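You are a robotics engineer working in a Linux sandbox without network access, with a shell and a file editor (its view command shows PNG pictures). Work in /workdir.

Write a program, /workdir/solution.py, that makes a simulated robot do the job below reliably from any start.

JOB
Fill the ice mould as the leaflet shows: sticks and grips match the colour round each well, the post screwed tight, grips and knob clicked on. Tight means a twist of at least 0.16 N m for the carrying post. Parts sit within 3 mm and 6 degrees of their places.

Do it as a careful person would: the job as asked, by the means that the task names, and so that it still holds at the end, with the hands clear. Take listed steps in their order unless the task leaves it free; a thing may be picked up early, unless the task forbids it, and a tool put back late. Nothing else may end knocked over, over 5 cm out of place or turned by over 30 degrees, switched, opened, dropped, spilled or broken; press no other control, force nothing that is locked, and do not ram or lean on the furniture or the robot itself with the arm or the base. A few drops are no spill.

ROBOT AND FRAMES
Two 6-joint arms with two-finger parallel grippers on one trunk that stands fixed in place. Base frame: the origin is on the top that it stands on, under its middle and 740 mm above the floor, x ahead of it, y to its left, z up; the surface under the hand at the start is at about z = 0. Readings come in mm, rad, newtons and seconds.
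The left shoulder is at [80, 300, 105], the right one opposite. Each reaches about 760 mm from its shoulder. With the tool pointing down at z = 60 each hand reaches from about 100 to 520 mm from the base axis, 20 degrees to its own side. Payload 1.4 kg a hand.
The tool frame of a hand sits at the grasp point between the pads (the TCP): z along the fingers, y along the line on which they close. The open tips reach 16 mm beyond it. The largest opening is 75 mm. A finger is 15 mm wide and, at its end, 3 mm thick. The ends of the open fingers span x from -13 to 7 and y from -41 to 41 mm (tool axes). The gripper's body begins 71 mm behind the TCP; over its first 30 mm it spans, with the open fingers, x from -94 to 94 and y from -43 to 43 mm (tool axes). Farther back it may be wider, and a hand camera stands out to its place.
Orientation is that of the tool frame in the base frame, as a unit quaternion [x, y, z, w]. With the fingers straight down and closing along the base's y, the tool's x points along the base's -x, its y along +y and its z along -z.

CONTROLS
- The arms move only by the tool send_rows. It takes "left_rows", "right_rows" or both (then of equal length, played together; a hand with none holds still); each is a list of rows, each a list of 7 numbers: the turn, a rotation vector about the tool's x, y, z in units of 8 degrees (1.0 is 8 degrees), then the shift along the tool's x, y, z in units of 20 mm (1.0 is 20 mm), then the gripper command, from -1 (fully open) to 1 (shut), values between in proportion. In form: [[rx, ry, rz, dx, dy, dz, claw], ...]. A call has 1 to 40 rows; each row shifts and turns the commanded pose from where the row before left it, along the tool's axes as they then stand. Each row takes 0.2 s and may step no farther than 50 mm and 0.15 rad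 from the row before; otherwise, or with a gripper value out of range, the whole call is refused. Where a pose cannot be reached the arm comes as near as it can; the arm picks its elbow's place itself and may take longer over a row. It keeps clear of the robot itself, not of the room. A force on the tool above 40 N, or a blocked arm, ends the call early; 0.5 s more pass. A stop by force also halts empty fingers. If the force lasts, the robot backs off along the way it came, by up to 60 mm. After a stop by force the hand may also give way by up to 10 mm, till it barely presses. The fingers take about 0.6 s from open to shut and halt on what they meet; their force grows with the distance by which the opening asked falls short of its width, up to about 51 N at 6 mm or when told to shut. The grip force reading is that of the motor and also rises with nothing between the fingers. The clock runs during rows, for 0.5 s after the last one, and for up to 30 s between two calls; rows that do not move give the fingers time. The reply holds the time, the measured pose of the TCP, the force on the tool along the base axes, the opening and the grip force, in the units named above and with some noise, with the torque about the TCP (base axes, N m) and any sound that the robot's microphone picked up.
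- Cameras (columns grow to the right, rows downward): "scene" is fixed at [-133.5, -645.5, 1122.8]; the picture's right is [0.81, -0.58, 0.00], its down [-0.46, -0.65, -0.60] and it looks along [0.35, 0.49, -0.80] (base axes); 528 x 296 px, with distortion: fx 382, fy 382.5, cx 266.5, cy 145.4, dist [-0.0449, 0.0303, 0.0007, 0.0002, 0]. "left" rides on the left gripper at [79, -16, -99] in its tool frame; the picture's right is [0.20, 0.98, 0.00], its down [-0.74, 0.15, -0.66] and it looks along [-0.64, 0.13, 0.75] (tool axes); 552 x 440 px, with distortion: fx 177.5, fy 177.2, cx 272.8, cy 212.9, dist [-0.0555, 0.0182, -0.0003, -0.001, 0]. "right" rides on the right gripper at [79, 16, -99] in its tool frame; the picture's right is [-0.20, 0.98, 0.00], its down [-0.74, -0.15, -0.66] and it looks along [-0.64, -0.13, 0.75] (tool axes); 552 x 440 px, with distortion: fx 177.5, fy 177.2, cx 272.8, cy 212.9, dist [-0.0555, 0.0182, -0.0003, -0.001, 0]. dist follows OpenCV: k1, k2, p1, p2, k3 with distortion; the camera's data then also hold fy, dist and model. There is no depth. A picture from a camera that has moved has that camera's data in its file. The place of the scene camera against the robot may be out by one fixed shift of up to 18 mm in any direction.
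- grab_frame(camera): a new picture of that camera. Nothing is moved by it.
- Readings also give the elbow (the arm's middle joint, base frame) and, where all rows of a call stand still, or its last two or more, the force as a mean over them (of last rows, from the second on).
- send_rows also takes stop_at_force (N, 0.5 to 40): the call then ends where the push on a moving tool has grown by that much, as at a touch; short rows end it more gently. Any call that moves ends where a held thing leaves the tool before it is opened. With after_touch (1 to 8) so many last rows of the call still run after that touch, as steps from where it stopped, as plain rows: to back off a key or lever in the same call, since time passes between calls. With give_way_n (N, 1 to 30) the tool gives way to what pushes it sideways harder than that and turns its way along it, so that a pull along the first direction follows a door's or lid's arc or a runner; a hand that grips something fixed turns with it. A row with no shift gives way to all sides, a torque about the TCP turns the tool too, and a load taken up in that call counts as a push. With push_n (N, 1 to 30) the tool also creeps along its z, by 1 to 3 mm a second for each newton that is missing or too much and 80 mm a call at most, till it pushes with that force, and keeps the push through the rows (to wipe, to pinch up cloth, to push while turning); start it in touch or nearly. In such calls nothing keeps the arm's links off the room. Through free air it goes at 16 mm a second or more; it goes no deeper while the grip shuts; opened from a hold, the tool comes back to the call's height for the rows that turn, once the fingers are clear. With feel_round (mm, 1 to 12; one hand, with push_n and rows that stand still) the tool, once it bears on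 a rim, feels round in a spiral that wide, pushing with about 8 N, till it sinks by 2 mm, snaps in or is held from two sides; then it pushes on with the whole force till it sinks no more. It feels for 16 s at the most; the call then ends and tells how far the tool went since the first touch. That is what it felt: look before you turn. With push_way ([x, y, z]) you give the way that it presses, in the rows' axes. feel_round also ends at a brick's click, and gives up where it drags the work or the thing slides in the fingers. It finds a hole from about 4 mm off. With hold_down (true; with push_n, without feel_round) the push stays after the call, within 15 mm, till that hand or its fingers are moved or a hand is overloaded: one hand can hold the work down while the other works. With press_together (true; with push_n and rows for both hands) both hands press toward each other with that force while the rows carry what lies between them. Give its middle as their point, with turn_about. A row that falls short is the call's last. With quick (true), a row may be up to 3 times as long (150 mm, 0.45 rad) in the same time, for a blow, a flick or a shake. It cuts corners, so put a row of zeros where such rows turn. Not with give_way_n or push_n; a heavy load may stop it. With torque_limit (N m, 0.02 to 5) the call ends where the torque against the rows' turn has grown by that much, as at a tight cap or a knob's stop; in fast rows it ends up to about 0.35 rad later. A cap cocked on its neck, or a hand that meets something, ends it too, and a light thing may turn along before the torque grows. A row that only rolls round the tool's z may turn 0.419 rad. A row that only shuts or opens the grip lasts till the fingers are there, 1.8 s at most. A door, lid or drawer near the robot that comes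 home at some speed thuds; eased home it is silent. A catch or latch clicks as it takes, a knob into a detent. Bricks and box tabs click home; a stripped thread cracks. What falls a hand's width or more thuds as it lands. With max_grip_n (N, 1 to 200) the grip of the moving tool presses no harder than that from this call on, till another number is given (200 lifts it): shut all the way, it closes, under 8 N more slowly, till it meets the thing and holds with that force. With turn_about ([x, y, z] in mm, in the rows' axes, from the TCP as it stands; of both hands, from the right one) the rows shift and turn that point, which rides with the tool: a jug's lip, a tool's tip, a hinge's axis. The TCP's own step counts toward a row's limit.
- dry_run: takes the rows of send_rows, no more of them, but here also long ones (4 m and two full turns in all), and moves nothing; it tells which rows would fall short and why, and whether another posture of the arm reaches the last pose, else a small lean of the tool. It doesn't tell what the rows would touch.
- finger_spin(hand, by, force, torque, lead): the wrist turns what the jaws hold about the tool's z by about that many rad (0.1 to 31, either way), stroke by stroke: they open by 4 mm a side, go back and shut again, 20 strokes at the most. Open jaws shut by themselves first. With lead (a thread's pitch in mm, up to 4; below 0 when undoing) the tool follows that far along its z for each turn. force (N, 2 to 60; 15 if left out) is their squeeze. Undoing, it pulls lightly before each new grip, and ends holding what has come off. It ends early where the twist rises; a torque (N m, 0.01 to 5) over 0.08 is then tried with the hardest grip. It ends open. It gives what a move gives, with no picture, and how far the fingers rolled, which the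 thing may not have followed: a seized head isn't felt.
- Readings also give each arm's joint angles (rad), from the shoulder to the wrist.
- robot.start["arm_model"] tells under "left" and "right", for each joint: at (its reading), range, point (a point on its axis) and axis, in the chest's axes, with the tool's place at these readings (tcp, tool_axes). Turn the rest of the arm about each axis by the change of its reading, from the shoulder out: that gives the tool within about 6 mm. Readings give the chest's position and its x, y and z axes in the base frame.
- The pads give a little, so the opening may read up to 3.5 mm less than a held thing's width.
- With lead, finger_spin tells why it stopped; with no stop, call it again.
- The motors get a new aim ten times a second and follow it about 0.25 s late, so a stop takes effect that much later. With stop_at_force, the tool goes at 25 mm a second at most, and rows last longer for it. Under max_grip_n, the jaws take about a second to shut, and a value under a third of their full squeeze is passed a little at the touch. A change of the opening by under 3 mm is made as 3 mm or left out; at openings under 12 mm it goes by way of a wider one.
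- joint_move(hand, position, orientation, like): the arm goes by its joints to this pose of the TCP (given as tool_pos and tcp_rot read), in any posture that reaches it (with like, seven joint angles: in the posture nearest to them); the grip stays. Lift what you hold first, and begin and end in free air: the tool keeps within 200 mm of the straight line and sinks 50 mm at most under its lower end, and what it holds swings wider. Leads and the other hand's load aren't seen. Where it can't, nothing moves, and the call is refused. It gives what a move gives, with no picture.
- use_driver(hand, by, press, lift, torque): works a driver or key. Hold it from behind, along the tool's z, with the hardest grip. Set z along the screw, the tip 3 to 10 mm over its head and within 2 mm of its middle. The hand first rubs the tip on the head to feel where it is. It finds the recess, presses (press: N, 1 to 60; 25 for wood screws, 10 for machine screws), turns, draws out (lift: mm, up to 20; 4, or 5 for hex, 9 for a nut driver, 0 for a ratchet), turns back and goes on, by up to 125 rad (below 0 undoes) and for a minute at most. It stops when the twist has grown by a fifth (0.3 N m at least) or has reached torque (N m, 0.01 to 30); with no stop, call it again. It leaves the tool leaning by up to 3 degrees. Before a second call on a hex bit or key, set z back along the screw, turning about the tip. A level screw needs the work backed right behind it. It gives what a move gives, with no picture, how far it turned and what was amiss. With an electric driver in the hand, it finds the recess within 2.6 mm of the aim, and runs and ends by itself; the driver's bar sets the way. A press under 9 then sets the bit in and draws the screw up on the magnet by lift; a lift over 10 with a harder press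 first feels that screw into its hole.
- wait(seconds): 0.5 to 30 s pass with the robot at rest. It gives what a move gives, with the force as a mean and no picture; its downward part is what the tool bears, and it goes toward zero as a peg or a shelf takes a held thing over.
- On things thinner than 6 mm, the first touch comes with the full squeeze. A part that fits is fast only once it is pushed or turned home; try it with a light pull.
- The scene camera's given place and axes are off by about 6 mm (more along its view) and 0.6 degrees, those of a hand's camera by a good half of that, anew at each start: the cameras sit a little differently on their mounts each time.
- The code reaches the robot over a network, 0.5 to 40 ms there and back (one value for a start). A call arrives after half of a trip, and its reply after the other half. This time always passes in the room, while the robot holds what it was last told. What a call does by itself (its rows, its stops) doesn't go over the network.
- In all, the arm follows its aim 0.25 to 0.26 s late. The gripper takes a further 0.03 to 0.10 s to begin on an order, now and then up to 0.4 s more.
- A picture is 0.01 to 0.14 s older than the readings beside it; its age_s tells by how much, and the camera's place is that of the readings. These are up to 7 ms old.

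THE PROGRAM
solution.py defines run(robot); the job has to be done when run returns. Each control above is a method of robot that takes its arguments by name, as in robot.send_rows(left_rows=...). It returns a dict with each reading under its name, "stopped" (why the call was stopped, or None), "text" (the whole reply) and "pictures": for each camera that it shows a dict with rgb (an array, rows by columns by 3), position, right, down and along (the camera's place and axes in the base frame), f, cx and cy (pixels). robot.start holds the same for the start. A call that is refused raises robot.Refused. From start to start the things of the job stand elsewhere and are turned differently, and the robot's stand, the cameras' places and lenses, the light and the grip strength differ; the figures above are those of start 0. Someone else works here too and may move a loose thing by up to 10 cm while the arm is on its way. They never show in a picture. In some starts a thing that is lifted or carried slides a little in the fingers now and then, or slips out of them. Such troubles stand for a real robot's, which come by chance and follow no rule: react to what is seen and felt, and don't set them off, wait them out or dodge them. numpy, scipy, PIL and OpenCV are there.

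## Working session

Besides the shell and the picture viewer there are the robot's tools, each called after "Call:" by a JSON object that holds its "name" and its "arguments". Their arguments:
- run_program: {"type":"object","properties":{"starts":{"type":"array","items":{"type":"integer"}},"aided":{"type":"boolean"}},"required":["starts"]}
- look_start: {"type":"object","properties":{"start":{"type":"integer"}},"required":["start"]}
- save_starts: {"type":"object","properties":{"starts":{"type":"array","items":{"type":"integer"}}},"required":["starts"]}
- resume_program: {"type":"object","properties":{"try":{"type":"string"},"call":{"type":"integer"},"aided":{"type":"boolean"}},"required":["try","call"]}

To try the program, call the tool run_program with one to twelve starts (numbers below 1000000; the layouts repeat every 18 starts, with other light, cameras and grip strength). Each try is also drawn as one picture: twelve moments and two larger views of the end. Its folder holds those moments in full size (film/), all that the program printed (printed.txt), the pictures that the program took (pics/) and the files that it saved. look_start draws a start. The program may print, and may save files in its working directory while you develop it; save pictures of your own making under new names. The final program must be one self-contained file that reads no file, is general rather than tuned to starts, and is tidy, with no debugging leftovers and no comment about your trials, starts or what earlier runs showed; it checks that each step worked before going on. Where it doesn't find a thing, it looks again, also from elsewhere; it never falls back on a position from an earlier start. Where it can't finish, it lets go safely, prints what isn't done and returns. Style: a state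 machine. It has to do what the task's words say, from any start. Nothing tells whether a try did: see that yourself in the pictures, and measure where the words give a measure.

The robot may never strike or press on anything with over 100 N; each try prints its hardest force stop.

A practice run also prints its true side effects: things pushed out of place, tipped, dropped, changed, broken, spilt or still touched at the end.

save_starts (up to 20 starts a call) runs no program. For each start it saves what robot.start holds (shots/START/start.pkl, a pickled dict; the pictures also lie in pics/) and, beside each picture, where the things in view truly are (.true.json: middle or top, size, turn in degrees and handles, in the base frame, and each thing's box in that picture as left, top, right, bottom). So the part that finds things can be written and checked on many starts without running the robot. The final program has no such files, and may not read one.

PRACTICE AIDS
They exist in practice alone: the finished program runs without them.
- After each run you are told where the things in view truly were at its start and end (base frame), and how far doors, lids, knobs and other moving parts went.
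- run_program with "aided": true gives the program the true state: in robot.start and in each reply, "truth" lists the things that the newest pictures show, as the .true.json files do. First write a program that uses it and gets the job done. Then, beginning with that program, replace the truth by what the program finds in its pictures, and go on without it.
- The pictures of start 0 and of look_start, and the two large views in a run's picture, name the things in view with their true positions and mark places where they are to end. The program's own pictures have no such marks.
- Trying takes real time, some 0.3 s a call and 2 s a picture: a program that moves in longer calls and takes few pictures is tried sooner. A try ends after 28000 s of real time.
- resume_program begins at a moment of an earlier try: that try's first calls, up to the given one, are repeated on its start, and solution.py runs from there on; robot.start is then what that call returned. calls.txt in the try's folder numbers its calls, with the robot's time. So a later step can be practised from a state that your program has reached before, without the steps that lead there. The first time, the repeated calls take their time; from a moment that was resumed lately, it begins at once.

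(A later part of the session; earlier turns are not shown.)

View /workdir/view/a.png

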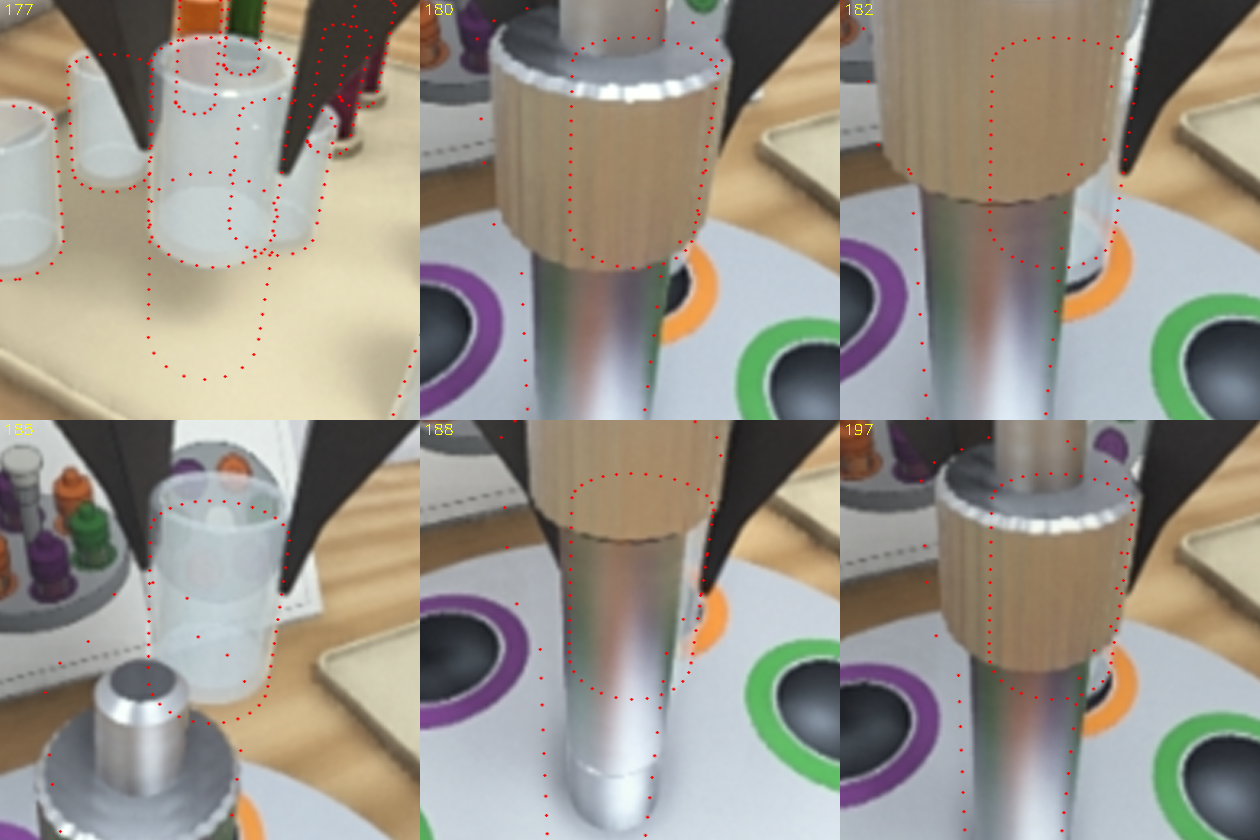

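```bash
cd /workdir && wc -l src/*.py && cat src/e_arm.py
```

```text
  151 src/a_geom.py
  171 src/b_vision.py
  293 src/c_parts.py
   70 src/d_hand.py
  262 src/e_arm.py
  189 src/f_plan.py
  177 src/g_table.py
  466 src/t_task.py
  121 src/z_dev.py
 1900 total
# ---------------------------------------------------------------- arms

BACKLASH = np.array([0.0034, 0.0012, 0.0005, 0.0006, 0.0028, 0.0014])  # a link trails its motor by this much
RUN_UP = 0.018                                                         # shorter steps stick and slip
STIFFNESS = np.array([80.0, 80, 80, 10, 10, 10]) * 1000                # N mm for each rad
FULL_GRIP = 200


def lag(side, q, ways):
    """How far each joint trails its command when it runs one way (1, -1) or none: its friction grows with its load."""
    tool, points, axes = chain(side, q)
    outward = np.cross(axes[1], UP)
    reach, overhang = (tool.p - points[1]) @ outward, (tool([-44, 0, -110]) - points[3]) @ outward
    friction = np.array([7.8, 2.5 + 0.0625 * reach, 19.7, 19.7 + 0.066 * abs(overhang), 17.9, 15.7])
    return (ways * friction + [0.6, 1.3 - 0.016 * reach, -2.4, 2 - 0.074 * overhang, 0, 0.9]) / 1000


def as_row(step):
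    return [*(np.degrees(rotvec(step.R)) / 8).tolist(), *(step.p / 20).tolist()]


class Arm:
    """One arm. Poses are true ones: the motors' readings corrected by a calibration."""

    def __init__(self, robot, side):
        self.robot, self.side, self.foot = robot, side, np.array([60.0, 300.0 * SIDE[side], 0.0])
        self.offsets, self.backlash, self.play = np.zeros(6), BACKLASH.copy(), np.zeros(6)
        self.base = STILL
        self.trim = np.zeros((3, 6))   # added to the lag, for each way that a joint may run
        self.opening, self.load, self.sounds = FULL_GAP, None, ""
        self.read(robot.start)
        self.command = forward(side, self.q)
        self.first_view = self.view = View(robot.start["pictures"][side])
        self.mount = self.given_mount = self.command.inverse() @ self.view.pose

    def read(self, reply):
        side = self.side
        q = np.delete(np.array(reply[side + "_joint angles"], float), 2)
        tool = forward(side, q).p
        slopes = jacobian(side, q, tool)[:3]
        self.q = q + slopes.T @ np.linalg.solve(slopes @ slopes.T + 200 ** 2 * np.eye(3), reply[side + "_tool_pos"] - tool)
        self.gap = reply[side + "_finger_gap"]
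        self.force, self.torque = np.array(reply[side + "_contact_force"]), np.array(reply[side + "_torque"])
        self.sounds += str(reply.get("heard") or "")

    def at(self):
        """Where the links are, in terms of motor angles without backlash."""
        return self.q - self.backlash * self.play

    def pose(self, q=None):
        return self.base @ forward(self.side, (self.at() if q is None else q) + self.offsets)

    def joints(self, pose):
        q = inverse(self.side, self.base.inverse() @ pose)
        return None if q is None else q - self.offsets

    def bearing(self, point):
        return np.arctan2(point[1] - self.foot[1], point[0] - self.foot[0])

    def shape(self):
        """Points all over the hand and its load, in the tool's frame."""
        hand = hand_points(self.side, max(self.gap, self.opening))
        return np.vstack([hand, self.load.surface()]) if self.load else hand

    def look(self):
        view = self.view = View(self.robot.grab_frame(camera=self.side)["pictures"][self.side])
        view.q, view.play, view.gap = self.q, self.play, self.gap
        view.pose = self.pose() @ self.mount
        view.free *= hand_mask(view, self.mount)
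        return view

    def send(self, commands):
        """Plays joint commands, one a row."""
        poses, q = [self.command], inverse(self.side, self.command)
        q = self.q if q is None else q
        for goal in commands:
            goal = np.clip(goal, JOINT_MIN - [0, 0, 0.06, 0, 0, 0], JOINT_MAX - 0.003)
            whole = poses[-1].inverse() @ forward(self.side, goal)
            pieces = int(max(norm(whole.p) / 46, norm(rotvec(whole.R)) / 0.14)) + 1
            poses += [forward(self.side, q + (goal - q) * piece / pieces) for piece in range(1, pieces + 1)]
            q = goal
        for first in range(1, len(poses), 40):
            self.play_rows(poses[first:first + 40])

    def play_rows(self, poses, **options):
        claw = float(1 - 2 * self.opening / FULL_GAP)
        rows = [[*as_row(before.inverse() @ after), claw] for before, after in zip([self.command, *poses], poses)]
        reply = self.robot.send_rows(**{self.side + "_rows": rows}, **options)
        self.read(reply)
        self.command = poses[-1]
        if "short by 0.0 mm" in reply["text"] and not reply["stopped"]:   # the robot has only given up some of the turn
            self.command = Pose(self.command.p, forward(self.side, self.q).R)
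        elif reply["stopped"] or "short by" in reply["text"]:
            self.command = forward(self.side, self.q)
            raise Trouble("the %s arm was held up: %s" % (self.side, reply["stopped"] or "out of reach"))

    def allows(self, pose):
        """Whether the robot lets the hand come down to a pose, as it keeps a wide berth of its own body."""
        hand = pose(hand_points(self.side, FULL_GAP))
        foot = min((self.foot, self.foot * [1, -1, 1]), key=lambda foot: norm(foot - pose.p))
        if norm((hand - foot)[:, :2]).min() > 95:
            return True
        outward, rows, before = unit((pose.p - foot) * [1, 1, 0]), [], self.command
        for shift in (70 * outward + 80 * UP, 45 * UP - 8 * outward, -4 * UP - 8 * outward):
            after = forward(self.side, self.joints(pose)).shifted(shift)
            rows.append([*as_row(before.inverse() @ after), -0.3])
            before = after
        return not re.search(r"fall short: row [\d, ]*[23]", self.robot.dry_run(**{self.side + "_rows": rows})["text"])

    def ways(self, path):
        """Which way each joint has to be urged at each point of a path."""
        path = np.vstack([self.at(), path])
        ways = np.zeros((len(path) - 1, 6), int)
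        for j in range(6):
            at, way = path[0, j], 0
            for k in range(1, len(path)):
                ahead = path[k:, j] - at
                far = np.flatnonzero(abs(ahead) > 0.0015)
                if len(far) and ahead[0] * ahead[far[0]] >= 0:
                    way = int(np.sign(ahead[far[0]]))
                if way * ahead[0] > 0:
                    at = path[k, j]
                ways[k - 1, j] = way
        return ways

    def lead(self, q, force):
        """How far the joints' commands have to run ahead for the tool to push upward with a force."""
        return force * jacobian(self.side, q, forward(self.side, q).p)[2] / STIFFNESS

    def follow(self, path, free=True):
        """Moves through joint positions, one a row, leading each joint by its friction and backlash.

        A move through free air also trims the lead for the next ones."""
        path, start = np.array(path), self.q
        ways = self.ways(path)
        motors = path + self.backlash * np.where(ways == 0, self.play, ways)
        lift = WEIGHTS.get(self.load.kind, 0.0) if self.load else 0.0
        commands = [q + lag(self.side, q, way) + self.trim[way, range(6)] + self.lead(q, lift) for q, way in zip(motors, ways)]
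        self.send([*commands, commands[-1]])
        if free and abs(motors[-1] - self.q).max() > 0.08:
            raise Trouble("the %s arm didn't get to its place" % self.side)
        trail, play = np.vstack([start, motors]), self.play.copy()
        for j, way in enumerate(ways[-1]):
            other = np.flatnonzero(ways[:, j] == -way) if way else []
            turn = other[-1] + 1 if len(other) else 0
            run = self.q[j] - trail[turn, j]
            play[j] = np.clip((-way if turn else play[j]) + run / self.backlash[j], -1, 1)
            if free and min(way * run, way * (motors[-1, j] - trail[turn, j])) > 0.012:
                self.trim[way, j] = np.clip(self.trim[way, j] + 0.4 * (motors[-1, j] - self.q[j]), -0.01, 0.01)
        self.play = play

    def line(self, start, end, step=8.0):
        """Joint positions along a straight line between two poses."""
        count = int(max(norm(end.p - start.p), 280 * norm(rotvec(end.R @ start.R.T))) / step) + 1
        path = [self.joints(start.toward(end, share)) for share in np.arange(1, count + 1) / count]
        if min(map(joint_room, path)) < -0.01:
            raise Trouble("a pose is out of the %s arm's reach" % self.side)
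        return path

    def paced(self, corners, speed=36.0, finish=3.0):
        """A joint position for each row along a joint path, easing off at both ends."""
        corners = np.vstack([self.at(), corners])
        tips = np.array([forward(self.side, q).p for q in corners])
        lengths = np.maximum(norm(np.diff(tips, axis=0)), 280 * abs(np.diff(corners, axis=0)).max(1)) + 1e-3
        marks = np.r_[0, np.cumsum(lengths)]
        left, size, stops = marks[-1], finish, []
        while left > 0.3 * size or not stops:
            stops.append(left)
            left -= size
            size = min(speed, size * 1.8, max(0.6 * left, min(speed, 12.0)))
        return np.stack([np.interp(stops[::-1], marks, corners[:, j]) for j in range(6)], 1)

    def move(self, *poses, speed=36.0, finish=3.0, free=True):
        poses = [self.pose(), *poses]
        self.follow(self.paced([q for a, b in zip(poses, poses[1:]) for q in self.line(a, b)], speed, finish), free)

    def rise(self, height):
        """Goes straight up by this much, or as far as the arm can; with a load that is fast, it comes back and tells so."""
        pose, path = self.pose(), []
        for lift in np.linspace(0, height, int(height / 6) + 2)[1:]:
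            q = self.joints(pose.shifted(lift * UP))
            if joint_room(q) < min(0.03, joint_room(self.at())):
                break
            path.append(q)
        if path:
            self.follow(self.paced(path, finish=10.0), free=False)
            if self.load and self.pose(path[-1]).p[2] - self.pose().p[2] > 11:
                self.move(pose, free=False)
                return False
        return True

    def run_up(self, pose, point):
        """Joint positions a little above a pose, from which every joint has a fair step to make."""
        goal = self.joints(pose)
        steps = np.maximum(abs(self.line(pose, pose.shifted(8 * UP))[-1] - goal), RUN_UP)
        steps = steps * (2 * np.array(list(np.ndindex(*[2] * 6))) - 1)
        astray = sum(norm(steps @ jacobian(self.side, goal, p)[:3].T - 8 * UP) for p in (pose.p, pose(point)))
        return goal + steps[astray.argmin()]

    def arrive(self, pose, point):
        """Comes down to a pose so that a point of the tool is right over its place."""
        goal, above = self.line(pose, pose)[-1], self.run_up(pose, point)
        self.follow([*self.paced([*self.line(self.pose(), self.pose(above))[:-1], above], finish=12.0), above, goal])

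    def rock(self, pose, point, heading):
        """Rocks the hand at a pose about a point, sideways and then back and forth."""
        turns = [angle * level(heading + way) for way in (0, np.pi / 2) for angle in (0.03, 0.06, 0, -0.06, -0.03, 0)]
        self.follow([q for q in (self.joints(pose.turned(turn, point)) for turn in turns) if joint_room(q) > -0.01], free=False)

    def press(self, q, forces):
        """Pushes straight down from joint positions with these forces, one a row."""
        leads = [self.lead(q, -force) for force in forces]
        self.send([q + lead + lag(self.side, q, np.tanh(lead / 0.01)) for lead in [*leads, leads[-1]]])

    def jaws(self, opening, force=FULL_GRIP):
        self.opening = opening
        self.play_rows([self.command], max_grip_n=force)

    def holds(self):
        return self.load is not None and bool(slides(self.load, self.gap))

    def holds_well(self):
        return abs(self.load.width(HANDLING[self.load.kind].grasp) - self.gap) < 5

    def heard_click(self):
        return "snap" in self.sounds or "click" in self.sounds

    def resync(self):
        """The robot's commanded pose drifts from the sum of the rows; a move by the joints sets it anew."""
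        here = forward(self.side, self.q)
        with suppress(self.robot.Refused):
            self.read(self.robot.joint_move(hand=self.side, position=here.p.tolist(), like=np.insert(self.q, 2, 0).tolist(),
                                            orientation=Rotation.from_matrix(here.R).as_quat().tolist()))
            self.command, self.trim = here, np.zeros((3, 6))

    def calibrate(self, sightings, fingers):
        """Fits joint offsets, backlash, the base's tilt and the camera's mount to pictures of the block.

        sightings holds (view, the camera's pose in the block's frame). Gives the block and the worst misfit."""
        mount_error, information = fingers
        mount_root = np.linalg.cholesky(np.linalg.inv(np.linalg.inv(information) + np.diag([0.3] * 3 + [1e-6] * 3))).T
        first = Block.at(self.pose(sightings[0][0].q) @ self.mount @ sightings[0][1].inverse())
        guess = np.r_[np.zeros(6), BACKLASH, 0, -0.008, 0, mount_error, first.centre[:2], first.turn]
        spread = np.r_[1e-4, [0.05] * 5, [0.0008] * 6, 0.01, 0.01, 4]

        def unpack(x):
            self.offsets, self.backlash = x[:6], np.maximum(x[6:12], 3e-4)
            self.base = Pose([0, 0, x[14]], np.eye(3)).turned([x[12], x[13], 0], self.foot)
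            self.mount = remount(self.given_mount, x[15:21])
            return Block(*x[21:])

        def misfit(x):
            frame, errors = unpack(x).frame(), [(x - guess)[:15] / spread, mount_root @ (x - guess)[15:21]]
            for view, camera in sightings:
                seen = self.pose(view.q - x[6:12] * view.play) @ self.mount @ camera.inverse()
                errors += [(seen.p - frame.p) / 0.35, rotvec(seen.R @ frame.R.T) / 0.0013]
            return np.concatenate(errors)

        fit = least_squares(misfit, guess, x_scale=np.r_[spread, [1] * 3, [0.004] * 3, 5, 5, 0.02], loss="soft_l1", f_scale=2.5)
        return unpack(fit.x), 0.35 * norm(fit.fun[21:].reshape(-1, 6)[:, :3]).max()
```

```bash
cd /workdir && cat src/c_parts.py
```

```text
# ---------------------------------------------------------------- parts

# Each shape is a stack of cylinders (radius, from, to), measured from its foot.
SHAPES = {
    "post": [(9.7, 0, 79), (13.6, 79, 100), (5.0, 100, 114)],
    "tube": [(14.3, 0, 2.5), (17.0, 2.5, 50)],
    "stick": [(8.8, 0, 2.5), (10.7, 2.5, 60), (9.3, 60, 61.5)],
    "grip": [(20.7, 0, 29), (19.3, 29, 30.5), (8.0, 30.5, 48), (6.9, 48, 49)],
    "knob": [(14.2, 0, 1), (15.2, 1, 18.5), (19.4, 18.5, 20), (21.0, 20, 28.5), (18.4, 28.5, 31)],
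}
TOP_EDGES = {"post": ("plain", 13.3, 100), "tube": ("ridge", 15.25, 50), "stick": ("plain", 9.3, 61.5)}
COLLAR = {"post": 18, "stick": 12}
WEIGHTS = {"post": 1.5}
COLOURS = ("purple", "orange", "green")

# grasp: height of the pads above the part's foot; opening: of the jaws, to go round it.
# Then heights of its foot above the block: where it meets what it goes on, and at home; and the steps by which
# it is lowered, each as the height aimed at and the height that it has to get below.
Handling = namedtuple("Handling", "grasp opening entry seat steps")
HANDLING = {
    "post": Handling(88, 44, 14, 0, ((6.5, 10.5), (1, 9))),
    "tube": Handling(36, 48, 0, -19, ((-8, -4), (-20, -14))),
    "stick": Handling(53, 36, 31, -15, ((22.5, 26.5), (-4, 4))),
    "grip": Handling(45, 32, 43, 20, ((24, 27.9),)),
    "knob": Handling(22, 56, 114, 100, ((106.5, 110.5), (100, 107))),
}
HIDDEN = {"tube": 21, "stick": 48}   # so much of a seated part is out of sight
CLICKING = ("grip", "knob")
HOVER = 40.0


class Part:
    def __init__(self, kind, colour, foot, axis=UP):
        self.kind, self.colour, self.foot, self.axis = kind, colour, np.array(foot, float), unit(np.array(axis, float))
        self.shape = SHAPES[kind]
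        self.height, self.radius = self.shape[-1][2], max(step[0] for step in self.shape)

    def __str__(self):
        return " ".join(filter(None, [self.colour, self.kind]))

    def moved(self, pose):
        return Part(self.kind, self.colour, pose(self.foot), pose.R @ self.axis)

    def shifted(self, by):
        return Part(self.kind, self.colour, self.foot + by, self.axis)

    def middle(self):
        return self.foot + self.axis * self.height / 2

    def width(self, height):
        """What the pads feel at this height over the foot."""
        return 2 * max((radius for radius, low, high in self.shape if low - 4 < height < high + 6), default=-FULL_GAP)

    def surface(self):
        return np.vstack([self.circle(radius, height, 0, 8)[0] for radius, low, high in self.shape
                          for height in np.linspace(low, high, int((high - low) / 20) + 2)])

    def cylinders(self):
        """Upright cylinders (x, y, radius, top) that contain the part."""
        return [[*self.foot[:2], radius, self.foot[2] + high] for radius, _, high in self.shape
                if not any(wider > radius and higher > high for wider, _, higher in self.shape)]

    def blocks(self, eye, points, margin, beyond=1.0):
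        """Whether the line of sight to each point (or so many times as far) passes through the part."""
        start, rays = eye - self.foot, points - eye
        z, dz = start @ self.axis, rays @ self.axis
        dz = np.where(abs(dz) < 1e-6, 1e-6, dz)
        start, rays = start - z * self.axis, rays - dz[:, None] * self.axis
        a, b = (rays * rays).sum(1) + 1e-9, rays @ start
        hit = np.zeros(len(points), bool)
        for radius, low, high in self.shape:
            root = b * b - a * (start @ start - (radius + margin) ** 2)
            half = np.sqrt(np.maximum(root, 0))
            t0, t1 = (low - margin - z) / dz, (high + margin - z) / dz
            enter = np.maximum(np.maximum((-b - half) / a, np.minimum(t0, t1)), 0)
            leave = np.minimum(np.minimum((half - b) / a, np.maximum(t0, t1)), beyond)
            hit |= (root > 0) & (enter < leave)
        return hit

    def outline(self, eye, spacing=2.0):
        """Points on the part's silhouette, the directions along it, and those out of it."""
        toward = eye - self.foot
        toward = toward - (toward @ self.axis) * self.axis
        pieces = []
        for radius, low, high in self.shape:
            pieces += [self.circle(radius, low, -1, spacing), self.circle(radius, high, 1, spacing)]
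            if norm(toward) > 1.05 * radius:
                heights = np.arange(low + spacing, high - spacing / 2, spacing)[:, None]
                for graze in np.arccos(radius / norm(toward)) * np.array([1, -1]):
                    radial = rot(graze * self.axis) @ unit(toward)
                    pieces.append(np.broadcast_arrays(self.foot + heights * self.axis + radius * radial, self.axis, radial))
        edge = np.concatenate(pieces, 1)
        return edge[:, ~self.blocks(eye, edge[0] + 0.05 * edge[2], 0.0, beyond=9.0)]

    def circle(self, radius, height, facing, spacing):
        u = unit(np.cross(self.axis, [0.8, 0.5, 0.3]))
        angles = np.arange(0, 2 * np.pi, spacing / radius)[:, None]
        radial = np.cos(angles) * u + np.sin(angles) * np.cross(self.axis, u)
        return np.array([self.foot + height * self.axis + radius * radial, np.cross(self.axis, radial), radial + facing * self.axis])

    def edges(self, eye, sunk):
        """The edges to be looked for, each with the way in which it shows; the lowest so many mm are out of sight."""
        outline = self.outline(eye)
        heights = (outline[0] - self.foot) @ self.axis
        if self.kind not in TOP_EDGES:
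            return [("colour", outline[:, heights > sunk])]
        style, radius, height = TOP_EDGES[self.kind]
        top = self.circle(radius, height, 0, 1.5)
        return [("plain" if self.kind == "post" else "colour", outline[:, (heights > sunk) & (abs(heights - height) > 0.1)]),
                (style, top[:, ~self.blocks(eye, top[0] + 0.1 * self.axis, 0.0)])]


# The colour of each part: direction in RGB, range of brightness, and the angle at which a colour is no longer like it.
NEUTRAL = (0.577, 0.577, 0.577)
LOOKS = {
    ("stick", "green"): ((0.56, 0.76, 0.33), 50, 170, 0.22), ("grip", "green"): ((0.44, 0.80, 0.41), 110, 300, 0.22),
    ("stick", "orange"): ((0.89, 0.44, 0.13), 140, 290, 0.25), ("grip", "orange"): ((0.85, 0.48, 0.20), 180, 350, 0.18),
    ("stick", "purple"): ((0.81, 0.35, 0.46), 55, 180, 0.25), ("grip", "purple"): ((0.64, 0.38, 0.67), 110, 340, 0.22),
    ("tube", None): (NEUTRAL, 250, 400, 0.13), ("knob", None): (NEUTRAL, 170, 450, 0.09), ("post", None): (NEUTRAL, 130, 450, 0.11),
}


def likeness(rgb, kind, colour):
    """From 0 to 1, how much each pixel has the part's hue."""
    direction, low, _, limit = LOOKS[kind, colour]
    brightness = norm(rgb) + 1e-3
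    angle = np.arccos(np.minimum(rgb @ unit(np.array(direction)) / brightness, 1))
    return (np.clip(1 - angle / limit, 0, 0.8) / 0.8 * (brightness > 0.6 * low)).astype(np.float32)


def edge_strength(view, part, style, at, normals, reach):
    """How much each place along the normals looks like the part's edge; 1 is just enough."""
    offsets, change = view.profiles(view.rgb, at, normals, reach)
    if style == "plain":
        return offsets, norm(change) / 10
    if style == "ridge":
        blue = cv2.GaussianBlur(np.ascontiguousarray(view.rgb[..., 2]), (0, 0), 0.7)
        inner, middle, outer = (view.sample(blue, at[:, None] + (offsets[:, None] + d) * normals[:, None]) for d in (-3, 0, 3))
        return offsets, np.sqrt(np.maximum(middle - inner, 0) * np.maximum(middle - outer, 0)) / 4
    direction, low, high, _ = LOOKS[part.kind, part.colour]
    direction = unit(np.array(direction, np.float32))
    unlike = norm(view.rgb - np.clip(view.rgb @ direction, low, high)[..., None] * direction)
    toward = np.maximum(-view.profiles(unlike, at, normals, reach)[1], 0)
    return offsets, toward / 4 if part.kind == "tube" else np.sqrt(toward * norm(change)) / 12


class Fit:
    """A part moved onto its edges in a picture.

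    The columns of spread are the likely moves: shifts of the part's middle and turns about it.
    shown is the share of its edges that is in view, agreed the share of those that fits,
    and ends_agreed the same for the edges that the third move shifts."""

    def __init__(self, view, part, spread, others=(), sunk=-1.0, reaches=(5, 3, 2)):
        self.part, self.shown, self.agreed, self.ends_agreed, self.covariance = part, 0.0, 0.0, 0.0, spread @ spread.T
        middle, total = part.middle(), np.zeros(spread.shape[1] + 1)

        def motion(x):
            move = spread @ x[:-1]
            return STILL.turned(move[3:], middle).shifted(move[:3])

        for reach in reaches:
            now, rows, count = motion(total), [], 0
            for style, (points, tangents, outward) in part.moved(now).edges(view.pose.p, sunk):
                at, normals = view.across(points, tangents, outward)
                shown = view.shows(points, at, others, 2.0)
                count += len(shown)
                if not shown.any():
                    continue
                points, at, normals = now.inverse()(points[shown]), at[shown], normals[shown]
                offsets, strength = edge_strength(view, part, style, at, normals, reach)
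                errors, height = peaks(offsets, strength, np.exp(-(offsets / reach) ** 2 / 2))
                slopes = [((view.pixels(motion(total + 1e-3 * e)(points)) - at) * normals).sum(1) / 1e-3
                          for e in np.eye(len(total))[:-1]]
                swell = 0.0 if style == "ridge" else 0.25
                rows += list(np.column_stack([errors - swell * total[-1], height > 1, *slopes, np.full(len(at), swell)]))
            if len(rows) < 15:
                return
            rows = np.array(rows)
            errors, found, slopes = rows[:, 0], rows[:, 1], rows[:, 2:]
            step, information = robust_step(slopes, errors, found / 0.8 ** 2, np.eye(len(total)), -total, max(reach / 2, 1.0))
            total += step
        self.part, self.shown = part.moved(motion(total)), len(rows) / count
        fitting = found * (abs(errors - slopes @ step) < 0.9)
        self.agreed, self.ends_agreed = np.mean(fitting), np.average(fitting, weights=abs(slopes[:, 2]))
        self.covariance = spread @ np.linalg.inv(information)[:-1, :-1] @ spread.T


def standing(aside, up):
    return np.diag([aside, aside, up, 0, 0, 0])[:, :3]


def slides(load, gap):
    """How far a held part (tool frame) may have slid along its axis, going by the gap between the fingers."""
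    height = (PAD - load.foot) @ load.axis
    return [slide for slide in (0, 3.5, *np.arange(-3.5, -30, -3.5)) if abs(load.width(height - slide) - gap) < 5]


def fit_load(view, tool, load, solids, settle, knocked):
    """The held part (tool frame): as it was, unless the picture shows clearly that it has slid or swivelled.

    With settle, a good fit close by is taken as well; a part that has been knocked is readily believed to have swivelled."""
    part, jaws, pad = load.moved(tool), tool.R[:, 1], tool(PAD)
    moves = np.vstack([np.array([np.cross(jaws, part.axis), jaws, part.axis]).T, np.zeros((3, 3))])
    fits = {slide: Fit(view, part.shifted(slide * part.axis), moves * [1.3 if settle else 0.6, 0.4, 1.2], solids)
            for slide in slides(load, view.gap)}
    best, stay = max(fits.values(), key=lambda fit: fit.ends_agreed * (fit.shown > 0.15)), fits.get(0)
    if stay is None or best.shown > 0.15 and best.ends_agreed > max(0.5, stay.ends_agreed + 0.25):
        return best.part.moved(tool.inverse())
    if settle:
        return stay.part.moved(tool.inverse()) if stay.agreed > 0.62 else load
    moves = np.column_stack([moves * [0.3, 0.4, 1.0], 0.05 * np.r_[np.cross(jaws, part.middle() - pad), jaws]])
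    best = max((Fit(view, part.moved(STILL.turned(angle * jaws, pad)), moves, solids) for angle in (0, 0.06, -0.06)),
               key=lambda fit: fit.agreed)
    needed = max(0.75, stay.agreed + (-0.02 if knocked else 0.2))
    if best.shown > 0.48 and best.agreed > needed and norm(best.part.foot - part.foot) > 1.2:
        return best.part.moved(tool.inverse())
    return load


def ring_colours(view, frame, solids):
    """For each well, how much of its ring in the picture has each of the colours."""
    hues = np.array([LOOKS["grip", colour][0] for colour in COLOURS])
    hues, votes = unit(hues - hues.mean(1, keepdims=True)), np.zeros((6, 3))
    for k in range(6):
        points = frame(WELL_CIRCLE * level(k * np.pi / 3) + 21.5 * level(np.arange(24) * np.pi / 12))
        at = view.pixels(points)
        rgb = view.sample(view.rgb, at)[view.shows(points, at, solids, 2.0)]
        votes[k] = (unit(rgb - rgb.mean(1, keepdims=True)) @ hues.T > 0.8).sum(0) / len(points)
    return votes


def standout(view, kind, colour, feet):
    """How well a part standing on each of the feet would stand out in the picture, and how far that counts."""
    radius, low, high = {"post": (13.6, 100, 100), "stick": (10.7, 14, 56), "knob": (21, 27, 31)}.get(kind, max(SHAPES[kind]))
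    u = unit((view.pose.p - feet) * [1, 1, 0])[:, None]
    v = np.cross(UP, u)
    heights = np.linspace(low, high, 4)

    def mean(image, places):
        a, b, z = np.array(places).T[:, :, None]
        at = view.pixels(feet[:, None] + a * u + b * v + z * UP)
        seen = view.sees(at)
        return (view.sample(image, at) * seen).sum(1) / (seen.sum(1) + 1e-6), seen.mean(1)

    r, out, like = 0.65 * radius, radius + 5, likeness(view.rgb, kind, colour)
    inside, seen = mean(like, [(0, b, z) for b in (-r, r) for z in heights] + [(r, 0, low), (-r, 0, high), (0, 0, high)])
    around = [(0, b, z) for b in (-out, out) for z in heights] + [(-out, 0, high), (-0.7 * out, 0.7 * out, high), (-0.7 * out, -0.7 * out, high)]
    outside, _ = mean(like, around + [(out, 0, -2)] * 2)
    score = inside - outside
    if kind == "post":
        shade = np.log(view.rgb.mean(2) + 10)
        shaft, beside = ([(0, b, z) for b in (-w, w) for z in (20, 35, 50, 65)] for w in (6, 16))
        score = 0.6 * score + np.clip(mean(shade, beside)[0] - mean(shade, shaft)[0], -0.3, 0.3)
    return score, (seen > 0.3) * seen ** 2


def steep(view, feet):
    """Whether the camera looks down on these places steeply enough to tell things apart."""
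    toward = view.pose.p - feet
    return (toward[..., 2] > 0.62 * norm(toward)) & view.sees(view.pixels(feet + 25 * UP))


def search_parts(views, kind, colour, count, known, block):
    """Up to so many parts of one kind that stand on the table, apart from the known ones."""
    x, y = np.meshgrid(np.arange(70, 600, 3.0), np.arange(-640, 560, 3.0), indexing="ij")
    feet = np.stack([x, y, np.full_like(x, TRAY_TOP)], -1).reshape(-1, 3)
    feet = feet[norm((feet - block.centre)[:, :2]) > BLOCK_RADIUS + 5]
    total, weight = np.zeros(len(feet)), np.zeros(len(feet))
    for view in views:
        near = np.flatnonzero(steep(view, feet))
        score, counts = standout(view, kind, colour, feet[near])
        total[near] += score * counts
        weight[near] += counts
    score, found = total / (weight + 0.6), []
    for part in known:
        score[norm((feet - part.foot)[:, :2]) < part.radius + 8] = 0
    for _ in range(count + 14):
        best = score.argmax()
        if len(found) == count or score[best] < 0.12:
            break
        fits = [Fit(view, Part(kind, colour, feet[best]), standing(4, 1.5), [*known, *found], COLLAR.get(kind, -1), (7, 5, 3, 2))
                for view in views if steep(view, feet[best])]
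        weights = np.array([fit.shown ** 3 / norm(fit.covariance.diagonal()) ** 0.25 for fit in fits]) + 1e-9
        agreed = weights @ [fit.agreed for fit in fits] / weights.sum() if fits else 0.0
        good = agreed > (0.55 if colour else 0.66) and max(fit.shown for fit in fits) > 0.6
        score[norm(feet - feet[best]) < (32 if good else 14)] = 0
        if good:
            weights *= [fit.agreed ** 4 for fit in fits]
            found.append(Part(kind, colour, weights @ [fit.part.foot for fit in fits] / weights.sum()))
    return found
```

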